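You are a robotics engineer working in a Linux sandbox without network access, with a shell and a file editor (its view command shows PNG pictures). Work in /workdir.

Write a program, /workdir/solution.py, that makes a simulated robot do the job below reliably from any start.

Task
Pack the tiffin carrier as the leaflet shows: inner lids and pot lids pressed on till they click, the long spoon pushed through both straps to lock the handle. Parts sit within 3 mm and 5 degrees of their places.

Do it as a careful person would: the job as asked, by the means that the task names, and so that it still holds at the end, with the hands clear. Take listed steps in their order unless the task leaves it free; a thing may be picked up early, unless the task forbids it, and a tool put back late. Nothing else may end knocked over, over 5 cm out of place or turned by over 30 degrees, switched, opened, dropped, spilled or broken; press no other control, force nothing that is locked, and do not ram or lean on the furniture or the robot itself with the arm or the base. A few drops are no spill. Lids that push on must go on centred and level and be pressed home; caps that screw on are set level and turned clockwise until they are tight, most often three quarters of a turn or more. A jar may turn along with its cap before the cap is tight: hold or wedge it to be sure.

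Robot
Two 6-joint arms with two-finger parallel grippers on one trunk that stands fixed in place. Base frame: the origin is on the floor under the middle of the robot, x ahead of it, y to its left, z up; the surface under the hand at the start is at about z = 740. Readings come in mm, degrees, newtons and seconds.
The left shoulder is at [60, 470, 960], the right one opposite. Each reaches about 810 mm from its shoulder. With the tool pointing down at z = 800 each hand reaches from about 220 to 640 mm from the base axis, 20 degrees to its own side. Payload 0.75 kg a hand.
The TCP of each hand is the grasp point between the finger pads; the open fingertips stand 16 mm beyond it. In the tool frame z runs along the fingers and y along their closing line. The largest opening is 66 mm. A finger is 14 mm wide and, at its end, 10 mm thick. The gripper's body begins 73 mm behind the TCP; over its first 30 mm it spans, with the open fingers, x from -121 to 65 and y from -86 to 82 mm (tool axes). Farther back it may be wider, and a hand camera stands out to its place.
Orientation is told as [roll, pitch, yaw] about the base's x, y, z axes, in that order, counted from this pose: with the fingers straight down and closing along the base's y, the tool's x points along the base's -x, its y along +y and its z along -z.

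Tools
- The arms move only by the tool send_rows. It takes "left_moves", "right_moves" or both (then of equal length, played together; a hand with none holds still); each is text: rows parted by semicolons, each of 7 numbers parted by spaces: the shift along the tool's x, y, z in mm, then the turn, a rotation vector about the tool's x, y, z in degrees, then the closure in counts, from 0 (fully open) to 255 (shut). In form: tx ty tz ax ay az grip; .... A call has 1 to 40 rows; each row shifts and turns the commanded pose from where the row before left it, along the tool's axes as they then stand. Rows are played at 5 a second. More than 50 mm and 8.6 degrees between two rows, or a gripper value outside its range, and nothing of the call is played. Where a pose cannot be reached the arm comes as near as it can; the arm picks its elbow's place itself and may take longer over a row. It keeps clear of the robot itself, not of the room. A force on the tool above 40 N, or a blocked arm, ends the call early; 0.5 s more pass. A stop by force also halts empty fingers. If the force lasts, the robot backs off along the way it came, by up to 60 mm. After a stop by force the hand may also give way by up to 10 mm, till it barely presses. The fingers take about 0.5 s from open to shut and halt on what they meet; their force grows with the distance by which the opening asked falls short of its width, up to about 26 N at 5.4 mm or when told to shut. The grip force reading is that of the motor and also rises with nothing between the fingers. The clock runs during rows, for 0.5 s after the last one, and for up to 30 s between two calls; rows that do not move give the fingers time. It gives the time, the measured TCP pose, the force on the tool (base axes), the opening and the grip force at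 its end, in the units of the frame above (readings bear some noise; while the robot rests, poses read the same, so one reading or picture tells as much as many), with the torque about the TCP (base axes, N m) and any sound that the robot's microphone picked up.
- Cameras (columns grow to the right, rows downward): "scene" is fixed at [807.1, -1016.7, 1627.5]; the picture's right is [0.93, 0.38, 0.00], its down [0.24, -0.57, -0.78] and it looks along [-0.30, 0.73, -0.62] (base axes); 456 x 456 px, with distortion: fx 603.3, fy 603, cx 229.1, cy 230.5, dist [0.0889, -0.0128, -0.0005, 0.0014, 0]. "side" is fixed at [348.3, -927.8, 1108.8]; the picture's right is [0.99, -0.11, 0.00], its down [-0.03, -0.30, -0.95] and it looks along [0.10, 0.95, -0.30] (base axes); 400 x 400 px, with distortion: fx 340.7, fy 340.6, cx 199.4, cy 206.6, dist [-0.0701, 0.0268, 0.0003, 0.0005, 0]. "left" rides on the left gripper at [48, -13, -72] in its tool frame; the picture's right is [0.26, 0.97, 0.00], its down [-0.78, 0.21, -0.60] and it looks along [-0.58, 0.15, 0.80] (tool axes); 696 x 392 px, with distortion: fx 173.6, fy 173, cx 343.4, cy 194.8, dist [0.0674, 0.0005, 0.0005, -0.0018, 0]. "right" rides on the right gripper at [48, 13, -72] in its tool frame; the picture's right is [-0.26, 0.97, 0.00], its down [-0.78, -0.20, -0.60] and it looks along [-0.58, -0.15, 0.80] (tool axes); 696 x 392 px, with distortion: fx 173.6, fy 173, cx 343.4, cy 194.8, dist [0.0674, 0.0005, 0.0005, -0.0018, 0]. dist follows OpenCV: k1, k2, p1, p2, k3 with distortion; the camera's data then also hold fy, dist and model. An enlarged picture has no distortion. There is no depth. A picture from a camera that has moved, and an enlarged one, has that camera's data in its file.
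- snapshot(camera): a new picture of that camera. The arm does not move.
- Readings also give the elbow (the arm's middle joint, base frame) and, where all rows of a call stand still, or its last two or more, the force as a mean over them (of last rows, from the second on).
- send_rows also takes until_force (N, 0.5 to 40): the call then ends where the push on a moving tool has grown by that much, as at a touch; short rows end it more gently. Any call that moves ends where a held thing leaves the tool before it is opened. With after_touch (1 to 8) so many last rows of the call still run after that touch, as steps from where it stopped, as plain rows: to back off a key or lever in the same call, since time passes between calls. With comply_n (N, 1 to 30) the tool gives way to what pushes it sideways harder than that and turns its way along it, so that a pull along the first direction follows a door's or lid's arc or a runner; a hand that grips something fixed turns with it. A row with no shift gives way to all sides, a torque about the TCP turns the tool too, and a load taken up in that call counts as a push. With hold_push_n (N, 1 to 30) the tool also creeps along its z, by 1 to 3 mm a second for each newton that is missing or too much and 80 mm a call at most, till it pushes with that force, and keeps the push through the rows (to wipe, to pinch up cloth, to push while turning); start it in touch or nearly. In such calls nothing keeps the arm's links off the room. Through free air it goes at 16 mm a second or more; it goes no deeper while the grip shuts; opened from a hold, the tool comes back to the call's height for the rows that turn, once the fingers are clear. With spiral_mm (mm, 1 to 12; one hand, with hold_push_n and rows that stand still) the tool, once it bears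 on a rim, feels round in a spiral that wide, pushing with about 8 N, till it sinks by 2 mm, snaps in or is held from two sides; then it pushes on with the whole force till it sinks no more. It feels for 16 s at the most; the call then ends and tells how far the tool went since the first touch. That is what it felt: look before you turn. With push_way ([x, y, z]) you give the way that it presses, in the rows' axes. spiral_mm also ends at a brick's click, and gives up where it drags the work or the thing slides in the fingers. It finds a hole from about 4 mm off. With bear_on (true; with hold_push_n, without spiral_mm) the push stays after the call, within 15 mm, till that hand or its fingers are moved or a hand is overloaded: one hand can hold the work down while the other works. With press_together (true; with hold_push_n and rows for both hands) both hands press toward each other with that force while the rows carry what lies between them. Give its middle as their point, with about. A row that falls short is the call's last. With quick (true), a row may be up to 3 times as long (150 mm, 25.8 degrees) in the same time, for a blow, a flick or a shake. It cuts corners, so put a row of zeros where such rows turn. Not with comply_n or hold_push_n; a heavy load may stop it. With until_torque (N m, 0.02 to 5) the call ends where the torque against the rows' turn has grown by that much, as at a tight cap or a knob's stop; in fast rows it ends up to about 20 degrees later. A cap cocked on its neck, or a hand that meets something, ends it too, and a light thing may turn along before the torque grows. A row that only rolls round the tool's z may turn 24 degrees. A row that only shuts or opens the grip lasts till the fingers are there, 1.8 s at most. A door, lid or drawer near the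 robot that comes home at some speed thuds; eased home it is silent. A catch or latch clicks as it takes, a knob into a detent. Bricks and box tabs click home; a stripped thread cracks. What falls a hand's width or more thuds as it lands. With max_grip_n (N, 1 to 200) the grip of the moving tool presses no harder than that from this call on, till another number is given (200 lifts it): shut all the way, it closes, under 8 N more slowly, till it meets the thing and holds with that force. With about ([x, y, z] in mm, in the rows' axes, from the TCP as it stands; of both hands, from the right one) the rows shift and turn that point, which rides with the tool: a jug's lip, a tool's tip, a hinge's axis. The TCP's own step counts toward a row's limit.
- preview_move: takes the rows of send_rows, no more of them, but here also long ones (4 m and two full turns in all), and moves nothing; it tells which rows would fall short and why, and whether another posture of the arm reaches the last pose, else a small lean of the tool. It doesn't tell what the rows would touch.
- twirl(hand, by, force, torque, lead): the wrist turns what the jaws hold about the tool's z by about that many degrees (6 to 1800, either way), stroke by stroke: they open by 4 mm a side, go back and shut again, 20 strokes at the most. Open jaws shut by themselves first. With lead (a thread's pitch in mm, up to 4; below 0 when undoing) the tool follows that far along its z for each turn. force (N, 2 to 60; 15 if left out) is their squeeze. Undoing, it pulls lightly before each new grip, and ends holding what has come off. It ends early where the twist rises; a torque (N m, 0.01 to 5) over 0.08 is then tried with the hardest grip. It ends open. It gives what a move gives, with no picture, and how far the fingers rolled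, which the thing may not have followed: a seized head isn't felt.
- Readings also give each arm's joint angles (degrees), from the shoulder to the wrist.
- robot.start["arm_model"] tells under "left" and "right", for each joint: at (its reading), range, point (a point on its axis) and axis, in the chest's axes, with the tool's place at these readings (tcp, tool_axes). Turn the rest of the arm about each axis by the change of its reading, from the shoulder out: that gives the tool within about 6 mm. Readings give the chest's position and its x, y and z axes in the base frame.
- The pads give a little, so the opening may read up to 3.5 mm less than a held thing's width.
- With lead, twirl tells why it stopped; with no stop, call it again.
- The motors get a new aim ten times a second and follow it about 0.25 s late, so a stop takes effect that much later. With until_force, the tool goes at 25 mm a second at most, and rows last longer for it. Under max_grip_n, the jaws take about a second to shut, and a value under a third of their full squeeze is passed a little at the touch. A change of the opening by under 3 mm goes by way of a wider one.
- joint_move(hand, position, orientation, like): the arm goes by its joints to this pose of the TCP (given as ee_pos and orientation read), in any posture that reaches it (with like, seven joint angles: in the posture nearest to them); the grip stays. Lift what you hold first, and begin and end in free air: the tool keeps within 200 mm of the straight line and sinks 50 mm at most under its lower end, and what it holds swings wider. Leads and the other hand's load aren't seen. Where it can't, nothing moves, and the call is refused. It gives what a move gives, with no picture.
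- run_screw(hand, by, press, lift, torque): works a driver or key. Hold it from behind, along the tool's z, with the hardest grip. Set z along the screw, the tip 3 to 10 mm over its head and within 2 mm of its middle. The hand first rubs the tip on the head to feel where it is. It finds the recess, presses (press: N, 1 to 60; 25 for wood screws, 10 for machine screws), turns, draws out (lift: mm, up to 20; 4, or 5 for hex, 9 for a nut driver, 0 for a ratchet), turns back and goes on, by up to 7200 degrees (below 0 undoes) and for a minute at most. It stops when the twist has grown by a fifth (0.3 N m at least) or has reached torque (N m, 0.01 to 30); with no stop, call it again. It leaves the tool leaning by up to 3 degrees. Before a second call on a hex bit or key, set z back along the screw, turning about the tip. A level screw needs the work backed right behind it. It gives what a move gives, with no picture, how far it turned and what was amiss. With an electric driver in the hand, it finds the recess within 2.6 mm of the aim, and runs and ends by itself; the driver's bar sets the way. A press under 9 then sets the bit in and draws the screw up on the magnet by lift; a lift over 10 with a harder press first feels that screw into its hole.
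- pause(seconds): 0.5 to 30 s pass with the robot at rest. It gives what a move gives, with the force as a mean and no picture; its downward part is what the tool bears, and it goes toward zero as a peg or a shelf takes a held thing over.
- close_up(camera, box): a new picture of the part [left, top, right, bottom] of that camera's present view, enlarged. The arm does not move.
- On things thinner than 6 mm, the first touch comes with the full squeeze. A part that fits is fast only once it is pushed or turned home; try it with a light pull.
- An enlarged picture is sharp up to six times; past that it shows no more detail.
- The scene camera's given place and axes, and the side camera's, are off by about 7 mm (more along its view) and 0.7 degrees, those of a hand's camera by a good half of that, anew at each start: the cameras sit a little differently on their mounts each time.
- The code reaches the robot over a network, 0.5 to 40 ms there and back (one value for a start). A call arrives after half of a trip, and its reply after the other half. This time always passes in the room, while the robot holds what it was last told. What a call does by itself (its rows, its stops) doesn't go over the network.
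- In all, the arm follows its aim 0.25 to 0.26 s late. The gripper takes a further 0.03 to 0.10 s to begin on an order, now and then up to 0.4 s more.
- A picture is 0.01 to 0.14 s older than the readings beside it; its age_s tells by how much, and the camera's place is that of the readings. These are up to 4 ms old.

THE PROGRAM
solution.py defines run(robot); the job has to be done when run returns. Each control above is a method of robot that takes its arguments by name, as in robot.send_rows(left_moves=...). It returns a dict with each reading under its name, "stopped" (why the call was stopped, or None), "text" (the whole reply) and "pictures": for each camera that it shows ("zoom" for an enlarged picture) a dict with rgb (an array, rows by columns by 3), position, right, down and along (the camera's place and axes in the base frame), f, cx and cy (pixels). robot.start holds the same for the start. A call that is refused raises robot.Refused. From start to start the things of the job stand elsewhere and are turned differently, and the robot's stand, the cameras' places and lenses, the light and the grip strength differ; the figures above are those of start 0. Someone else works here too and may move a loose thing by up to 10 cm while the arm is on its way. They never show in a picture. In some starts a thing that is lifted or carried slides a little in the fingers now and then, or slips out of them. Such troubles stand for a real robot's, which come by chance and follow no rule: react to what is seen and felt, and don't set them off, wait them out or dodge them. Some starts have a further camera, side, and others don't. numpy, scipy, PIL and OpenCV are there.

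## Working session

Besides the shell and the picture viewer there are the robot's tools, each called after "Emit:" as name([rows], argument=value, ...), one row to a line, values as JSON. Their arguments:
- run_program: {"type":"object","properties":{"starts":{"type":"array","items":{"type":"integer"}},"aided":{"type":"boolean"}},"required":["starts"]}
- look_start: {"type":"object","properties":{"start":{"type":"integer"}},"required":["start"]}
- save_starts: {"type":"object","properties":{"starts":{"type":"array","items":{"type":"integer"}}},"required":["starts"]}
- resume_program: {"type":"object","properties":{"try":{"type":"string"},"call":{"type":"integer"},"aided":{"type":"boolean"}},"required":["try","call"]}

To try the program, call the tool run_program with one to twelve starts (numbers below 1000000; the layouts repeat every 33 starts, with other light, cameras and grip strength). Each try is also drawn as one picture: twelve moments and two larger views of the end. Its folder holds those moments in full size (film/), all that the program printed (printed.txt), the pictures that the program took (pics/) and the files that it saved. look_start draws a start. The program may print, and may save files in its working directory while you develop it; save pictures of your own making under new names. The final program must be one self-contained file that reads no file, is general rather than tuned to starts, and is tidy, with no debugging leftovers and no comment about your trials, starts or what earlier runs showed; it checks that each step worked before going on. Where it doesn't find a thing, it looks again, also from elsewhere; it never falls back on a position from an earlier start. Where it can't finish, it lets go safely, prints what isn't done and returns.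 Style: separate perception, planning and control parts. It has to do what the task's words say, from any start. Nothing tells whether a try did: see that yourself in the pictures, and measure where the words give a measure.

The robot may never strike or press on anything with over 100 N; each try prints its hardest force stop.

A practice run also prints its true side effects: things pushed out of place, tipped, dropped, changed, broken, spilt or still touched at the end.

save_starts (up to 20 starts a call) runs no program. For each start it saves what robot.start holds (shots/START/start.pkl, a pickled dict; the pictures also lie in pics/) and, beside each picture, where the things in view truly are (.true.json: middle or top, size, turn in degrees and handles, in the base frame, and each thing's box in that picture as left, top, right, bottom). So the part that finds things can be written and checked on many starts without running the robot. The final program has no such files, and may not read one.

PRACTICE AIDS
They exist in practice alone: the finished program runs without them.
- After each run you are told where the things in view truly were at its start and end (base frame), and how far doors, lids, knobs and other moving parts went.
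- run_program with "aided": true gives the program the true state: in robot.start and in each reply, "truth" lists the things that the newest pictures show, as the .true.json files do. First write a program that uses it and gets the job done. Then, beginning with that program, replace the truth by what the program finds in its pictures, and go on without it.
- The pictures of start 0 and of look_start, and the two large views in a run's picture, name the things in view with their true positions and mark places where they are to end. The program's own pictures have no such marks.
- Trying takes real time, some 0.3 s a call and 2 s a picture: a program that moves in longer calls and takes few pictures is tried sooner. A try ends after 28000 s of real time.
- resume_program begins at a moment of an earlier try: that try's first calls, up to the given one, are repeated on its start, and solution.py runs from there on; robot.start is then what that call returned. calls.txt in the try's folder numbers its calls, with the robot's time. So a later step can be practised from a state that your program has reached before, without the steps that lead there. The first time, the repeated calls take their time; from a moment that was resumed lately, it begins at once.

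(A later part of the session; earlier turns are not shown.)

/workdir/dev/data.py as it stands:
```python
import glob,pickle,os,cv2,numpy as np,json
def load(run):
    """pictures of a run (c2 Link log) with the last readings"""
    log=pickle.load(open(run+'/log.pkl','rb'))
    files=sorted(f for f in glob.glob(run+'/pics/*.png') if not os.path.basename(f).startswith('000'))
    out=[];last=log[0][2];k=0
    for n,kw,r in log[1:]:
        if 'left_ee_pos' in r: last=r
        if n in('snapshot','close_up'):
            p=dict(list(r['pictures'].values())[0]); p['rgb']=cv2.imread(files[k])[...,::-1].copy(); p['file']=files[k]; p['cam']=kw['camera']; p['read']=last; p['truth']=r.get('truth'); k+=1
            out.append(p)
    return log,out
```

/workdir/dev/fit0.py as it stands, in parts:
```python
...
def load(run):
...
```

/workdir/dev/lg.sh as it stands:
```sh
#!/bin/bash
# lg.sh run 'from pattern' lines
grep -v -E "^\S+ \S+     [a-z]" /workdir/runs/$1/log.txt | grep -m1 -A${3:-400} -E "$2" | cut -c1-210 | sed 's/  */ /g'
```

```bash
cd /workdir; cat dev/show.py; cat dev/rep.py; for s in 18 3 4; do echo "--- $s"; dev/lg.sh 023_start$s "pick handle" 200 | grep -E "pick|align|inspect|MISH|lifted|!!" | cut -c1-175 | head -32; done
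```

```text
# show.py run n:k:view ... : replay the k-th follow at call n and draw that view
exec(open('/workdir/dev/rep.py').read().split("if __name__")[0])
r=Run(sys.argv[1]); ims=[]
for a in sys.argv[2:]:
    n,k,vi=(list(map(int,a.split(':')))+[-1])[:3]; e=[e for m,e in r.fol if m==n][k]
    views,parts,others=r.case(e); t=follow(views,parts,e['start'],e['spread'],others,e['held'],e['pivot']); m=shown(views,t,others)
    print(a,[k for k,_ in e['parts']],t.seen,'%.2f'%t.agreement,t.error[:3],deg(t.error[3:]),'doubt',t.doubt[:3],deg(t.doubt[3:])); ims.append(draw(views[vi],m))
sheet(ims,2)
# replay of logged follow() calls
exec(open('/workdir/dev/pv.py').read())
import pickle,glob,re
class Run:
    def __init__(s,name):
        s.d='/workdir/runs/'+name; s.ev=pickle.load(open(s.d+'/events.pkl','rb'))
        s.files=sorted(glob.glob(s.d+'/pics/*zoom.png'),key=lambda f:int(re.findall(r'(\d+)_zoom',f)[0]))
        s.pics={e['index']:e for k,n,e in s.ev if k=='pic'}; s.fol=[(n,e) for k,n,e in s.ev if k=='follow']
    def view(s,i,opening,err):
        p=dict(s.pics[i]); p['rgb']=cv2.imread(s.files[i-1])[...,::-1]
        m=ArmModel(p['cam'],err[p['cam']][1]); m.error=err[p['cam']][0].copy(); v=View(p,m,opening); v.index=i; v.truth=p['truth']; return v
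    def case(s,e):
        views=[s.view(i,o,e['err']) for i,o in e['views']]
        parts=[(SHAPES[k],p) for k,p in e['parts']]
        others=[Target([(SHAPES[k],p) for k,p in ps],T,np.zeros(6),h) for ps,T,h in e['others']]
        return views,parts,others
def shown(views,t,others):
    return [Match(v,t,[b for o in others for b in o.bodies(v)],[t],6) for v in views]
if __name__=='__main__':
    ims=[]
    for name in sys.argv[1:]:
        r=Run(name)
        for n,e in r.fol:
            if e['out'] is None and len(e['views'])<6:
                views,parts,others=r.case(e); t=Target(parts,e['start'],np.array(e['spread'],float),e['held'],e['pivot']); fit(views,[t],others); m=shown(views,t,others)
                print(name,n,[k for k,_ in e['parts']],t.seen,'%.2f'%t.agreement,t.error[:3],deg(t.error[3:]))
                ims+=[draw(v,m) for v in views[:2]]
    sheet(ims[:12],2,scale=1)
--- 18
[485 678] == pick handle right rating 28 tilt 30 heading 91>88 
[501 700] lifted hand(-0.8 -1.6 0.6)(0.0 1.5 0.5) lean 1.2/0 w 14.8 101/72
[504 706] align rel (-51.5 41.2 40.8) ERR(-0.5 -1.8 2.8) hand(-1.2 5.7 0.3)(6.8 1.0 -1.0) lean 6.8/8 fr (417.8 -26.6 749.1) 0.0 -92.2 196/80 66/92
[508 711] align rel (0.2 -0.0 32.3) ERR(0.2 -1.0 2.3) hand(-0.1 -0.0 -0.5)(0.8 1.1 0.2) lean 1.6/1 fr (417.8 -26.6 749.1) 0.0 -92.2 176/81 FAIL0/0
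[516 717] align rel (0.3 -1.6 30.1) ERR(0.3 -1.6 3.1) hand(-3.0 0.5 0.0)(0.6 3.1 0.4) lean 3.5/2 fr (417.8 -26.6 749.1) 0.0 -92.2 171/75 FAIL0/0
[524 724] align rel (-0.0 -1.1 27.3) ERR(1.0 -2.1 2.3) hand(-1.2 0.1 -1.3)(0.4 0.8 -0.3) lean 1.4/2 fr (417.8 -26.6 749.1) 0.0 -92.2 163/74 FAIL0/0
[532 730] align rel (0.7 -0.9 31.7) ERR(0.7 -1.9 1.7) hand(-0.1 -0.0 -0.2)(0.2 0.1 -0.1) lean 0.2/1 fr (417.8 -26.6 749.1) 0.0 -92.2 163/85 FAIL0/0
[540 737] align rel (-0.2 0.7 32.7) ERR(0.8 -2.3 1.7) hand(-0.4 0.2 -0.0)(0.3 0.6 -0.2) lean 0.6/1 fr (417.8 -26.6 749.1) 0.0 -92.2 163/80 FAIL0/0
[548 743] align rel (-0.1 -0.8 31.0) ERR(0.9 -1.8 2.0) hand(-1.1 0.6 0.4)(0.4 1.4 -0.2) lean 1.8/2 fr (417.8 -26.6 749.1) 0.0 -92.2 173/82 FAIL0/0
[556 749] align rel (-0.3 -1.8 30.1) ERR(0.7 -1.8 3.1) hand(-0.9 0.7 -0.1)(0.7 1.2 -0.1) lean 1.7/2 fr (417.8 -26.6 749.1) 0.0 -92.2 191/82 FAIL0/0
[564 755] align rel (-1.1 0.4 33.0) ERR(0.9 -1.6 2.0) hand(-0.2 0.0 -0.2)(0.3 0.1 -0.1) lean 0.3/1 fr (417.8 -26.6 749.1) 0.0 -92.2 194/85 FAIL0/0
[568 759] MISHAP the handle doesn't go in 
[613 832] == pick handle right rating 29 tilt 27 heading 93>96 
[627 868] lifted hand(-1.4 -0.1 1.3)(0.7 2.4 -0.4) lean 1.5/1 w 15.1 84/86
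[630 876] align rel (-55.2 40.4 45.3) ERR(-0.2 0.4 0.3) hand(-0.2 -0.0 0.6)(0.2 1.1 -0.7) lean 1.7/1 fr (418.8 -27.5 750.3) 0.0 -90.1 167/84 64/75
[634 882] align rel (1.7 0.9 29.8) ERR(-0.3 -0.1 -1.2) hand(1.3 -0.8 -1.3)(-0.1 -2.6 0.5) lean 2.7/3 fr (418.8 -27.5 750.3) 0.0 -90.1 166/78 FAIL0/0
[645 893] inspect True (-4.4 -0.3 -1.7) 2.2 TRUE(-1.0 -1.0 0.0) tilt 0 frame (415.0 -30.0) -90.0 FAIL0/0 197/80
[645 893] == pick spoon right rating 22 tilt 40 heading 83>90 
[661 915] lifted hand(-0.6 -0.0 0.6)(0.4 -0.0 0.5) lean 10.4/11 w 27.7 122/98
[664 920] align rel (-2.6 -172.4 -0.0) ERR(-0.7 0.6 3.0) hand(0.2 0.3 -0.1)(0.3 -0.2 0.2) lean 0.4/1 fr (421.1 -29.6 750.7) 0.5 -90.3 244/78 139/90
[668 922] align rel (0.7 -155.1 -0.5) ERR(-0.5 -0.1 2.5) hand(0.2 -0.0 -0.2)(0.3 -0.2 -0.1) lean 0.7/1 fr (421.3 -29.3 751.1) 0.4 -90.4 244/78 135/94
[676 927] align rel (0.2 -129.0 -0.1) ERR(0.1 0.0 2.9) hand(0.3 0.0 -0.3)(0.1 -0.3 -0.1) lean 0.6/1 fr (420.6 -28.6 750.7) 0.4 -90.1 220/82 133/93
[680 932] align rel (1.3 -32.1 1.5) ERR(0.3 -0.1 4.5) hand(-0.4 -0.1 1.1)(-0.7 0.9 -0.1) lean 0.7/1 fr (420.5 -28.6 750.2) 0.4 -90.1 112/83 142/89
[688 938] align rel (0.5 -4.5 2.9) ERR(-0.5 1.5 4.9) hand(-0.6 -0.4 2.3)(-0.3 1.8 0.4) lean 1.9/1 fr (420.3 -29.6 750.4) 0.4 -90.1 124/80 111/94
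[694 944] inspect True (-0.8 -0.1 -0.5) 7.4 TRUE(2.0 0.1 -3.0) tilt 11 frame (415.0 -30.0) -90.0 45/88 192/85
--- 3
[523 747] == pick handle right rating 27 tilt 36 heading -78>102 
[540 771] lifted hand(0.3 -1.2 1.5)(-1.2 -0.6 -0.3) lean 2.0/1 w 14.8 67/82
[544 783] align rel (55.8 -39.6 43.5) ERR(-0.2 -0.6 1.5) hand(1.0 -0.6 1.1)(0.9 0.2 -0.2) lean 0.9/1 fr (417.3 21.6 749.5) 0.0 -89.4 140/81 86/87
[548 788] align rel (1.1 0.6 34.5) ERR(0.1 -0.4 1.5) hand(-0.5 0.1 0.1)(-0.0 -0.7 -0.5) lean 0.6/1 fr (417.3 21.6 749.5) 0.0 -89.4 143/72 FAIL0/0
[559 798] inspect True (-2.0 0.8 -0.8) 1.1 TRUE(1.0 -1.0 0.0) tilt 0 frame (415.0 19.0) -90.0 FAIL0/0 134/91
[559 798] == pick spoon right rating 21 tilt 41 heading 83>91 
[575 822] lifted hand(-0.8 -0.8 0.0)(0.4 0.3 -0.6) lean 10.9/11 w 27.4 121/89
[578 827] align rel (-0.7 -172.0 2.3) ERR(0.5 0.0 2.3) hand(0.1 0.2 -0.2)(0.2 -0.1 0.1) lean 1.2/1 fr (419.2 21.1 751.0) 0.3 -89.6 242/75 121/88
[582 829] align rel (3.2 -154.9 -0.7) ERR(0.4 0.1 2.3) hand(0.5 -0.0 -0.0)(-0.3 -0.2 -0.1) lean 0.5/1 fr (418.6 21.5 751.3) 0.2 -89.4 242/85 114/99
[590 835] align rel (1.7 -128.7 -1.4) ERR(0.8 -0.7 1.6) hand(0.4 0.2 -0.5)(0.2 -0.5 -0.1) lean 0.6/1 fr (419.0 21.4 751.3) 0.3 -89.7 220/79 126/93
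[594 840] align rel (-0.4 -30.5 2.0) ERR(-1.1 1.5 5.0) hand(-1.1 -1.6 1.7)(-0.6 1.5 1.5) lean 1.5/1 fr (418.6 21.3 750.7) 0.2 -89.4 124/80 102/91
[602 846] align rel (1.0 -12.7 2.9) ERR(-4.2 2.3 1.9) hand(0.1 -1.1 5.6)(0.3 4.0 0.8) lean 4.0/3 fr (421.2 21.2 753.2) 0.3 -87.8 166/74 73/83
[606 848] align rel (-2.1 -35.0 6.3) ERR(-1.6 -1.0 6.3) hand(-0.5 1.8 0.9)(-0.7 1.0 -1.3) lean 4.9/3 fr (421.2 21.6 750.0) 0.2 -88.8 196/85 109/90
[614 855] align rel (2.3 -13.0 1.7) ERR(-1.6 3.0 1.7) hand(0.1 0.0 2.4)(-0.3 1.8 -0.2) lean 1.8/1 fr (422.1 23.3 753.4) 0.3 -87.1 170/77 117/84
[618 858] align rel (-1.3 -33.9 2.6) ERR(-0.5 0.1 4.6) hand(0.5 -0.3 1.2)(0.1 0.6 0.2) lean 2.0/2 fr (421.9 23.0 750.5) 0.2 -87.8 186/85 122/92
[626 864] align rel (0.7 -5.3 1.3) ERR(-0.4 0.8 3.3) hand(0.3 -0.0 1.8)(0.3 1.3 -0.1) lean 1.3/2 fr (421.6 22.9 750.8) 0.2 -87.7 154/85 125/89
[632 870] inspect True (-0.0 -0.1 0.7) 9.7 TRUE(-1.0 1.4 -3.0) tilt 11 frame (418.0 20.0) -88.0 51/96 182/77
--- 4
[574 849] == pick handle left rating 25 tilt 42 heading -106>-107 
[590 869] lifted hand(0.7 -0.5 1.5)(-0.3 -0.8 0.2) lean 0.6/0 w 15.0 69/85
[593 876] align rel (-56.7 40.0 52.5) ERR(1.3 -4.0 2.5) hand(-2.2 -0.1 0.1)(-0.3 -1.7 1.3) lean 1.4/1 fr (472.9 120.9 749.1) 0.1 -91.0 136/85 64/78
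[597 882] align rel (0.0 -0.8 31.7) ERR(1.0 -5.8 2.7) hand(-1.2 0.0 -0.3)(0.4 0.1 -0.1) lean 0.6/2 fr (472.9 120.9 749.1) 0.1 -91.0 137/87 FAIL0/0
[605 888] align rel (0.1 -0.1 28.0) ERR(2.1 -8.1 1.0) hand(-1.4 0.8 -1.2)(2.2 -0.8 -0.2) lean 2.7/2 fr (472.9 120.9 749.1) 0.1 -91.0 160/69 FAIL0/0
[613 895] align rel (-1.1 -1.5 31.3) ERR(2.9 -9.5 1.3) hand(-0.4 1.1 -0.6)(2.1 -0.8 0.8) lean 2.3/1 fr (472.9 120.9 749.1) 0.1 -91.0 158/71 FAIL0/0
[621 901] align rel (-0.9 -1.5 32.6) ERR(2.1 -9.5 1.6) hand(0.6 1.4 -0.2)(2.0 -0.8 0.5) lean 1.9/1 fr (472.9 120.9 749.1) 0.1 -91.0 160/70 FAIL0/0
[629 908] align rel (0.9 0.3 33.5) ERR(2.9 -9.7 1.5) hand(0.4 0.7 -0.1)(1.1 -0.8 0.4) lean 1.3/1 fr (472.9 120.9 749.1) 0.1 -91.0 162/78 FAIL2/50
[637 914] align rel (0.1 0.8 32.9) ERR(2.1 -9.2 1.9) hand(0.3 0.9 -0.2)(1.3 -0.6 0.6) lean 1.5/1 fr (472.9 120.9 749.1) 0.1 -91.0 158/77 FAIL0/0
[645 921] align rel (-0.1 0.3 33.6) ERR(1.9 -9.7 1.6) hand(0.9 0.8 -0.1)(1.2 -1.0 0.7) lean 1.7/1 fr (472.9 120.9 749.1) 0.1 -91.0 162/77 FAIL0/0
[653 928] align rel (0.3 -0.1 32.1) ERR(2.3 -10.1 2.1) hand(0.6 0.9 -0.3)(1.4 -1.0 0.9) lean 2.0/1 fr (472.9 120.9 749.1) 0.1 -91.0 160/77 FAIL0/0
[657 932] MISHAP the handle doesn't go in 
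[658 935] MISHAP there is no clear way for the left hand 
[658 935] MISHAP there is no clear way for the left hand 
[658 935] MISHAP there is no clear way for the left hand 
[658 935] MISHAP there is no clear way for the left hand 
[658 935] MISHAP there is no clear way for the left hand 
```

```bash
cd /workdir; cat dev/pv.py; python3 dev/show.py 023_start4 593:0:0 593:1:1 597:0:0 597:0:1 605:0:1 645:0:1
```

```text
import sys,time; sys.path.insert(0,'/workdir/dev')
from data import *
from scipy.optimize import least_squares
exec(''.join(open('/workdir/'+f).read() for f in ['src/a_geometry.py','src/b_things.py','src/c_perception.py','src/d_finding.py','src/e_planning.py','src/f_control.py','src/g_job.py','dev/truthworld.py']))
np.set_printoptions(precision=1,suppress=True,linewidth=200)
def toolpose(r,h): return pose(Rotation.from_euler('xyz',r[h+'_orientation'],degrees=True).as_matrix()@DOWN[:3,:3],r[h+'_ee_pos'])
def survey(run):
    log,pics=load(run); st=log[0][2]
    def told(h):
        m0=inv(toolpose(st,h))@camera_pose(st['pictures'][h])
        return m0@twist(np.median([untwist(inv(m0)@inv(toolpose(p['read'],h))@camera_pose(p)) for p in pics if p['cam']==h],0))
    models={h:ArmModel(h,told(h)) for h in('left','right')}
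    V={h:[View(p,models[h],p['read'][h+'_grip_width']) for p in pics if p['cam']==h and 'dist' not in p][:11] for h in models}
    truth={(t['name'],tuple(t['centre'])):t for p in pics+[st] for t in p['truth'] or []}
    return models,V,list(truth.values())
def draw(view,matches=(),k=1,hulls=False):
    im=(255*cv2.cvtColor(view.lab,cv2.COLOR_Lab2BGR).clip(0,1)**.8).astype(np.uint8); im=cv2.resize(im,None,fx=k,fy=k,interpolation=cv2.INTER_CUBIC)
    for m in matches:
        if m.view is view:
            ok=((np.abs(m.offsets)<2)&(m.strengths>.25)).any(1)
            for p,o in zip(m.pixels,ok): cv2.circle(im,tuple((((p+.5)*k-.5)*16).astype(int)),12,(0,255,0) if o else (0,0,255),-1,cv2.LINE_AA,4)
    if hulls:
        for h in finger_hulls(round(view.opening)):
            c=np.concatenate([np.linspace(a,b,12) for a in h.corners for b in h.corners]); C=apply(inv(view.model.mount()),c); C=C[C[:,2]>5]
            cv2.polylines(im,[cv2.convexHull((view.pixels(C)*k).astype(np.int32))],True,(0,255,255),1)
    return im
def sheet(ims,cols,out='/tmp/m.png',scale=1):
    h=max(i.shape[0] for i in ims); w=max(i.shape[1] for i in ims); ims=[np.pad(i,((0,h-i.shape[0]),(0,w-i.shape[1]),(0,0))) for i in ims]
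    while len(ims)%cols: ims.append(ims[0]*0)
    cv2.imwrite(out,cv2.resize(np.vstack([np.hstack(ims[i:i+cols]) for i in range(0,len(ims),cols)]),None,fx=scale,fy=scale,interpolation=cv2.INTER_AREA))
593:0:0 ['handle'] 136 0.85 [-3.8  0.6  0.7] [-0.3 -1.7  1.3] doubt [0.8 0.4 0.4] [0.4 0.5 0.4]
593:1:1 ['frame'] 64 0.78 [-0.3  0.1 -0.9] [-0.  -0.1 -0.4] doubt [0.9 0.9 1.5] [0.3 0.3 0.5]
597:0:0 ['handle'] 137 0.88 [-1.1 -0.4 -0.3] [ 0.4  0.1 -0.1] doubt [0.8 0.4 0.4] [0.4 0.5 0.3]
597:0:1 ['handle'] 137 0.88 [-1.1 -0.4 -0.3] [ 0.4  0.1 -0.1] doubt [0.8 0.4 0.4] [0.4 0.5 0.3]
605:0:1 ['handle'] 160 0.69 [-2.1 -1.2 -0.9] [ 2.2 -0.8 -0.2] doubt [0.7 0.4 0.4] [0.4 0.5 0.3]
645:0:1 ['handle'] 162 0.77 [0.1 0.  0.3] [ 1.2 -1.   0.7] doubt [0.8 0.4 0.3] [0.4 0.4 0.3]
```

View /tmp/m.png

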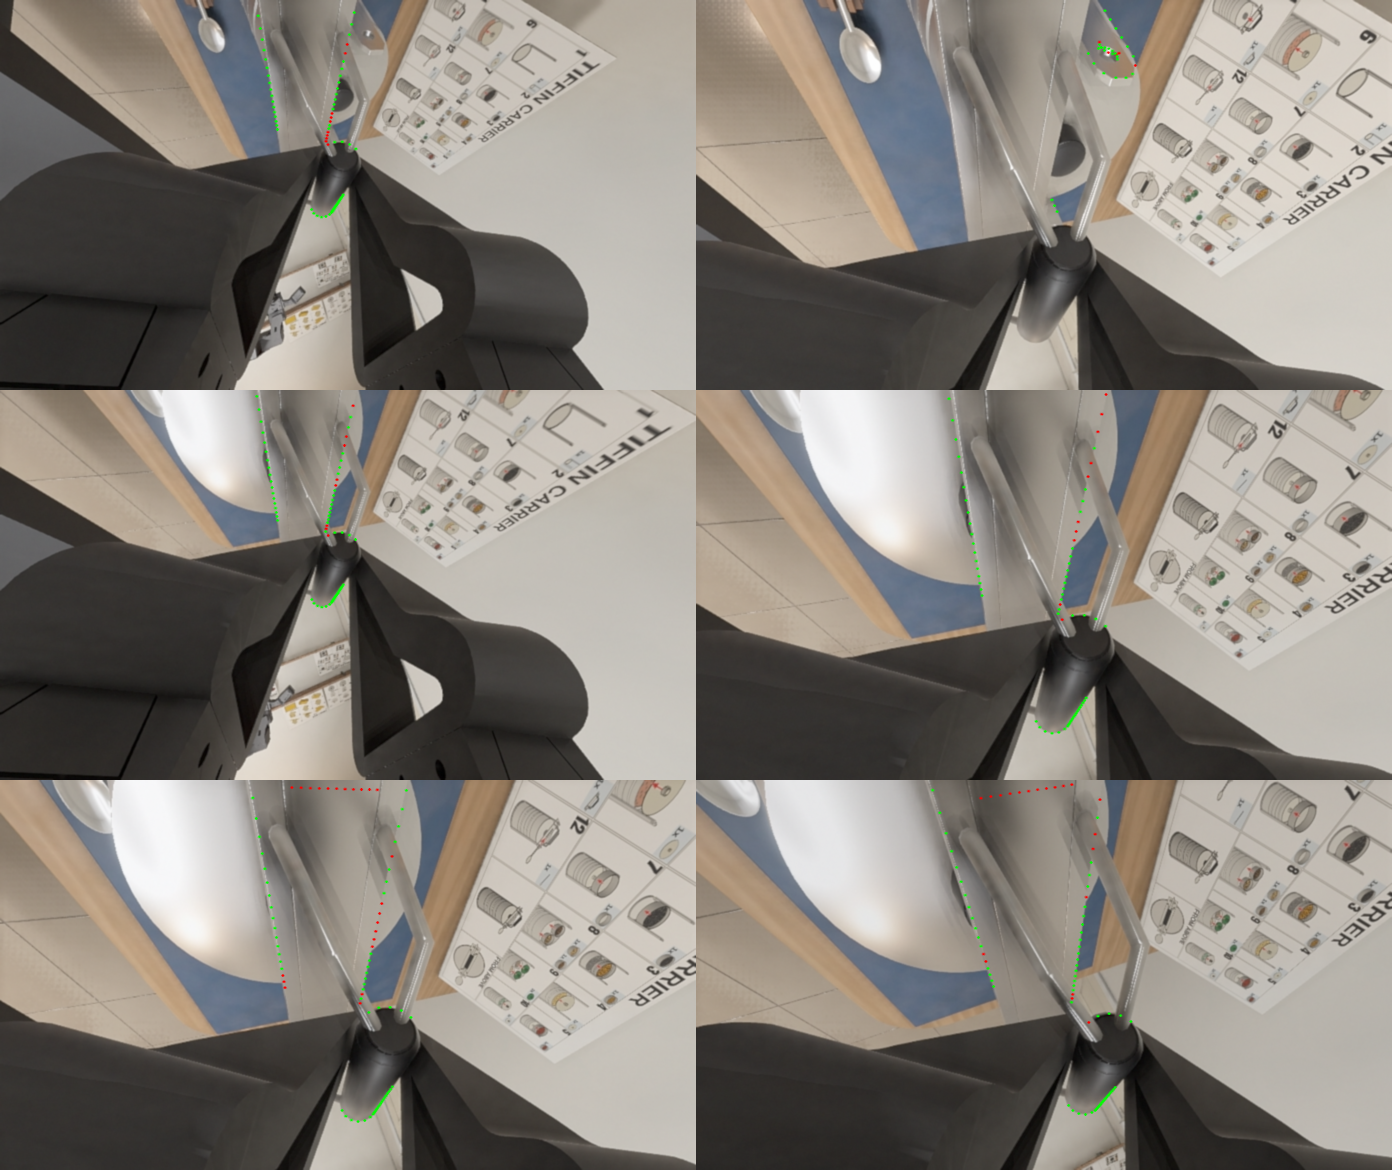

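```bash
cd /workdir; python3 dev/show.py 023_start18 504:0:1 504:1:0 508:0:1 634:0:1 645:1:0 645:1:1
```

```text
504:0:1 ['handle'] 196 0.81 [-0.3 -0.7 -0.5] [ 6.8  1.  -1. ] doubt [0.4 0.3 0.6] [0.3 0.6 0.2]
504:1:0 ['frame'] 66 0.92 [ 0.9 -0.3 -0.9] [ 0.  -0.   0.3] doubt [1.4 1.4 1.4] [0.3 0.3 1.3]
508:0:1 ['handle'] 176 0.82 [ 0.8 -0.7 -0.9] [0.8 1.1 0.2] doubt [0.3 0.3 0.4] [0.4 0.5 0.3]
634:0:1 ['handle'] 166 0.78 [-1.  -0.5 -0.5] [-0.1 -2.6  0.5] doubt [0.4 0.3 0.4] [0.4 0.6 0.3]
645:1:0 ['handle'] 197 0.80 [ 4.7  0.8 -1.7] [-0.3  2.2  0.4] doubt [0.8 0.2 0.7] [0.3 0.9 0.2]
645:1:1 ['handle'] 197 0.80 [ 4.7  0.8 -1.7] [-0.3  2.2  0.4] doubt [0.8 0.2 0.7] [0.3 0.9 0.2]
```

View /tmp/m.png

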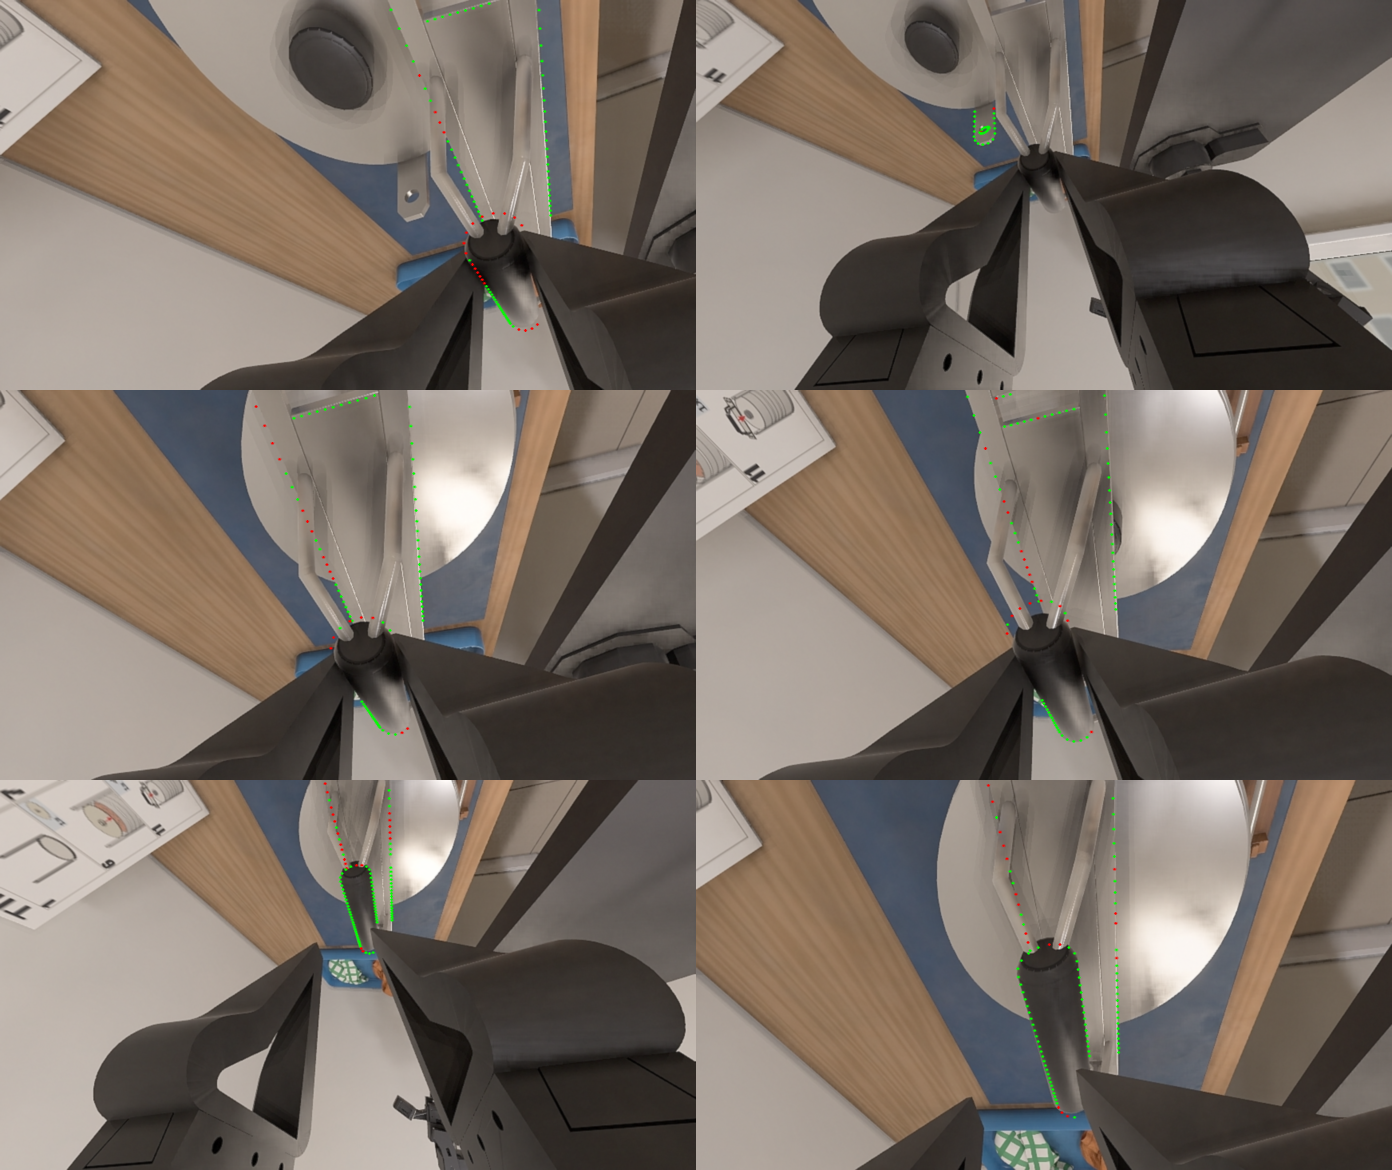

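```bash
cd /workdir; awk -F'[][ ]' '$2>=505 && $2<=568' runs/023_start18/log.txt | grep -E "bear|glide" | sed 's/  */ /g' | awk '{printf "%s%s", $0, (/glide/?"\n":" | ")}' | sed 's/bear 0//g' | cut -c1-260; echo; awk -F'[][ ]' '$2>=634 && $2<=645' runs/023_start18/log.txt | sed 's/  */ /g' | cut -c1-120; python3 - <<'E'
import pickle
EV=pickle.load(open('/workdir/runs/023_start18/events.pkl','rb'))
for k,n,e in EV:
    if k=='pic' and n in(508,516,524,532,540,634): print(n,[(t['name'],t['centre'],t.get('yaw'),t.get('tilt'),t.get('size')) for t in e['truth'] if t['name'] in('carrier handle','carrier frame')])
E
```

```text
[511 714] glide (0.8 -0.1 1.5)
[512 716]  (1.2 1.2 10.4) F (0.8 -0.7 11.1) | [519 721] glide (0.5 0.4 1.6)
[520 722]  (0.8 1.7 10.4) F (2.6 0.8 11.4) | [527 727] glide (1.0 -0.8 -0.1)
[528 728]  (-0.2 0.8 5.7) F (0.1 -2.3 4.7) | [535 733] glide (-0.6 -0.2 0.1)
[536 735]  (1.1 2.1 9.3) F (0.9 0.0 11.8) | [543 739] glide (0.4 -0.1 0.3)
[544 741]  (1.1 1.7 9.2) F (0.3 0.0 9.7) | [551 746] glide (0.2 0.4 0.8)
[552 747]  (2.3 0.4 9.8) F (1.0 0.1 9.7) | [559 752] glide (0.2 -0.4 1.8)
[560 753]  (0.8 0.3 5.3) F (-0.3 0.0 4.2) | [567 758] glide (0.6 -0.2 -0.7)
[568 759]  (1.4 0.9 9.8) F (1.2 -0.2 10.0) | 

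[634 882] align rel (1.7 0.9 29.8) ERR(-0.3 -0.1 -1.2) hand(1.3 -0.8 -1.3)(-0.1 -2.6 0.5) lean 2.7/3 fr (418.8 -27.5 750
[637 885] glide (-0.7 0.2 -1.2)
[638 887] bear 0 (0.0 0.6 2.6) F (3.1 2.1 0.7)
[639 888] bear 0 (-0.1 0.1 1.5) F (2.8 2.6 0.5)
[640 889] bear 0 (-0.3 0.1 0.7) F (2.3 3.8 0.6)
[641 890] bear 0 (0.3 0.6 3.2) F (0.7 0.1 1.1)
[645 893] inspect True (-4.4 -0.3 -1.7) 2.2 TRUE(-1.0 -1.0 0.0) tilt 0 frame (415.0 -30.0) -90.0 FAIL0/0 197/80
[645 893] == pick spoon right rating 22 tilt 40 heading 83>90 
508 [('carrier frame', [415.0, -30.0, 875.0], -90.0, 0, [126.0, 122.0, 250.0]), ('carrier handle', [415.0, -29.0, 1035.0], -92.0, 1, [142.0, 32.0, 54.0])]
516 [('carrier frame', [415.0, -30.0, 875.0], -90.0, 0, [126.0, 122.0, 250.0]), ('carrier handle', [415.0, -30.0, 1032.0], -92.0, 2, [142.0, 32.0, 54.0])]
524 [('carrier frame', [415.0, -30.0, 875.0], -90.0, 0, [126.0, 122.0, 250.0]), ('carrier handle', [414.0, -29.0, 1030.0], -93.0, 2, [142.0, 32.0, 54.0])]
532 [('carrier frame', [415.0, -30.0, 875.0], -90.0, 0, [126.0, 122.0, 250.0]), ('carrier handle', [415.0, -29.0, 1035.0], -93.0, 1, [142.0, 32.0, 54.0])]
540 [('carrier frame', [415.0, -30.0, 875.0], -90.0, 0, [126.0, 122.0, 250.0]), ('carrier handle', [414.0, -27.0, 1036.0], -93.0, 1, [142.0, 32.0, 54.0])]
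634 [('carrier frame', [415.0, -30.0, 875.0], -90.0, 0, [126.0, 122.0, 250.0]), ('carrier handle', [417.0, -29.0, 1036.0], -90.0, 3, [142.0, 32.0, 54.0])]
```

```bash
cd /workdir; python3 dev/show.py 023_start0 578:0:1 582:0:1 594:0:1 602:0:1; cp /tmp/m.png /tmp/m1.png;  python3 dev/show.py 023_start3 582:0:1 594:0:1 602:0:1 626:0:1; python3 -c "
import cv2,numpy as np
cv2.imwrite('/tmp/m.png',np.vstack([cv2.imread('/tmp/m1.png'),cv2.imread('/tmp/m.png')]))"
```

```text
578:0:1 ['spoon'] 146 0.61 [-0.1  1.  -0.1] [ 0.  -0.3  0.5] doubt [1.2 0.5 0.6] [1.2 0.6 0.5]
582:0:1 ['spoon'] 86 0.74 [-0.   0.1 -0.1] [0.1 0.1 0.2] doubt [1.1 0.6 0.6] [1.1 0.6 0.8]
594:0:1 ['spoon'] 78 0.76 [ 0.1  0.  -0.1] [ 1.  -1.2  1. ] doubt [1.2 0.6 0.6] [1.1 0.6 0.9]
602:0:1 ['spoon'] 79 0.62 [-0.   0.  -0.1] [ 0.4  0.8 -0.6] doubt [1.1 0.6 0.5] [1.2 0.6 0.9]
582:0:1 ['spoon'] 242 0.86 [ 0.5 -0.2  0.3] [-0.3 -0.2 -0.1] doubt [1.  0.3 0.5] [1.2 0.2 0.1]
594:0:1 ['spoon'] 124 0.81 [-1.   0.6 -0.5] [-0.6  1.5  1.5] doubt [1.  0.3 0.5] [1.2 0.2 0.2]
602:0:1 ['spoon'] 166 0.74 [ 0.2  0.  -0.2] [0.3 4.  0.8] doubt [1.  0.3 0.5] [1.2 0.4 0.2]
626:0:1 ['spoon'] 154 0.86 [ 0.4 -0.1  0.1] [ 0.3  1.3 -0.1] doubt [1.  0.4 0.7] [1.3 0.7 0.3]
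```

View /tmp/m.png

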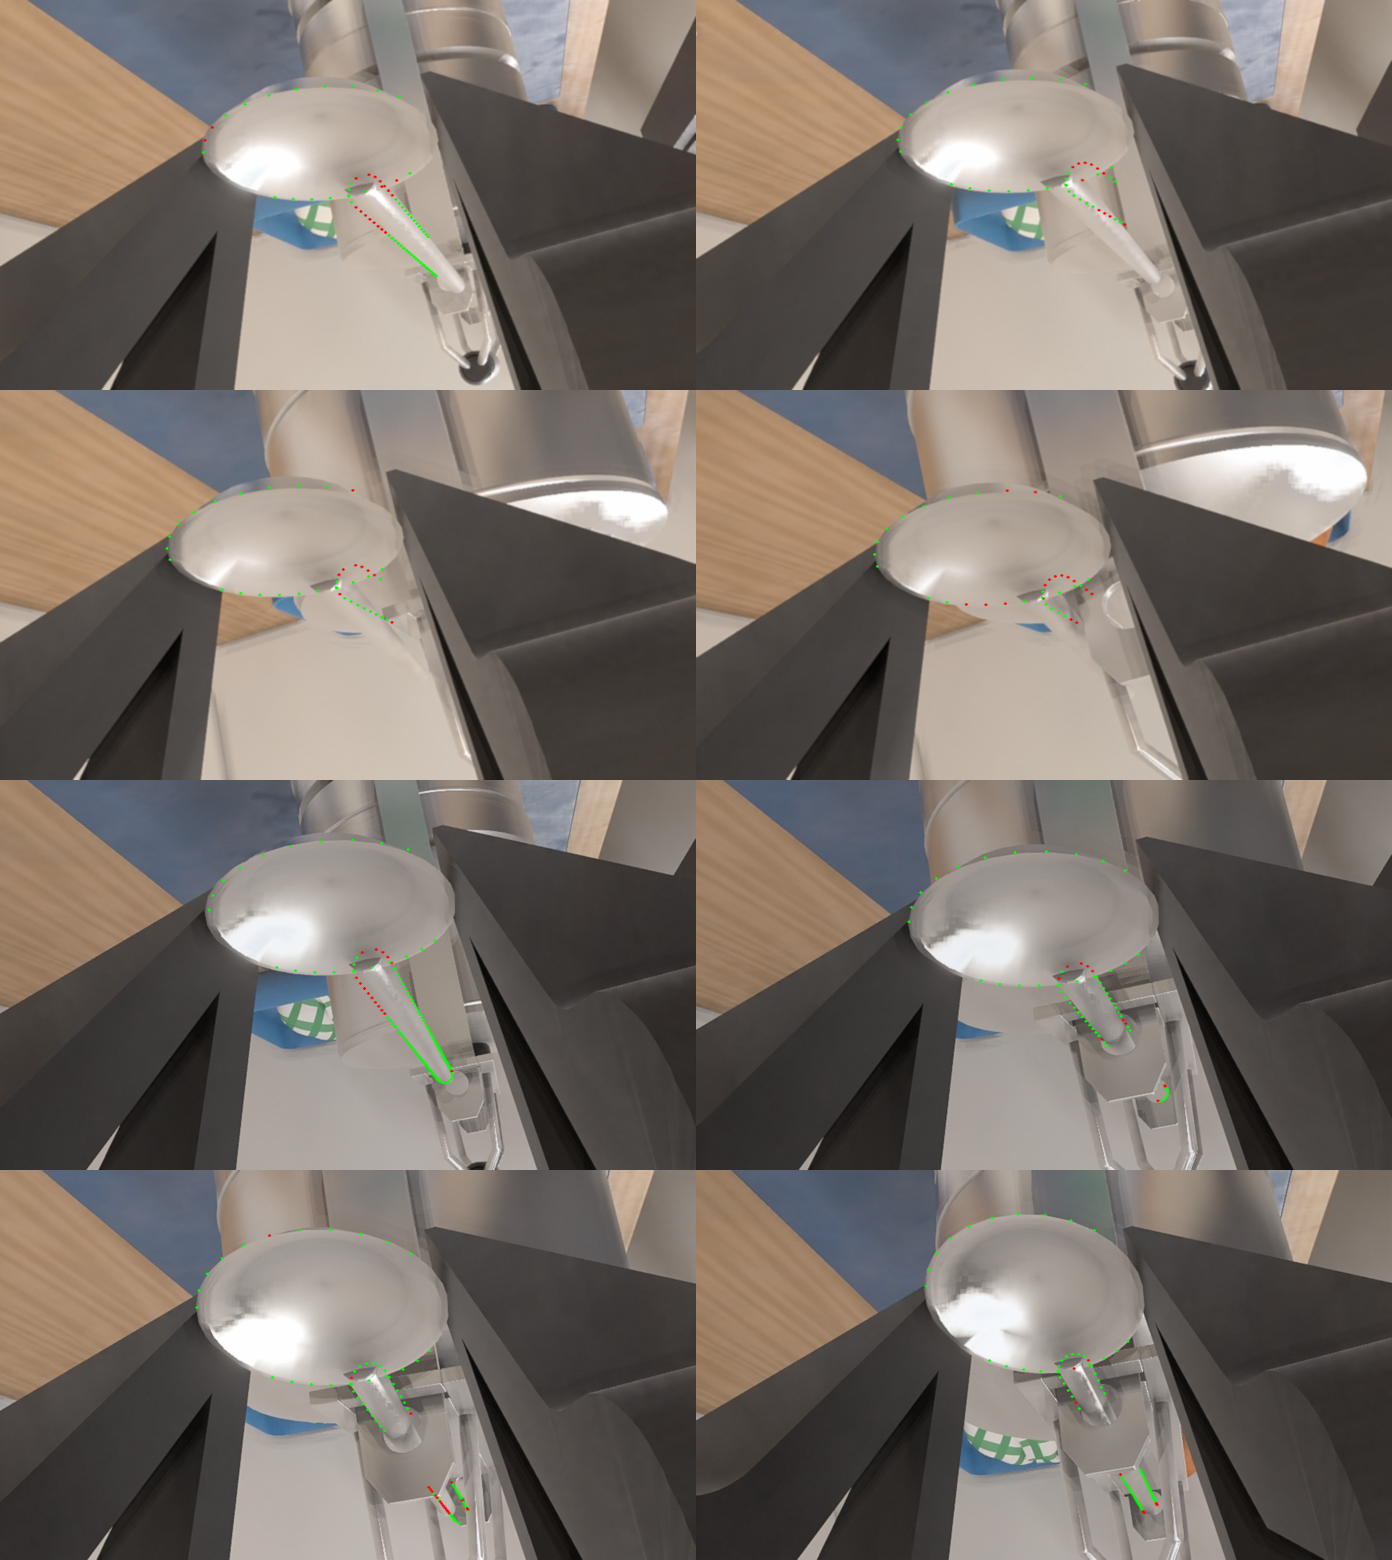

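```bash
cd /workdir; ls runs/023_start18 runs/023_start18/film; python3 -c "
from PIL import Image
im=Image.open('runs/023_start18/film.png'); print(im.size)"
```

```text
runs/023_start18:
calls.txt
events.pkl
film
film.png
log.txt
pics
printed.txt
solution.py

runs/023_start18/film:
00_0s.png
01_22s.png
02_89s.png
03_117s.png
04_172s.png
05_215s.png
06_297s.png
07_369s.png
08_517s.png
09_645s.png
10_853s.png
11_948s.png
(1280, 1000)
```

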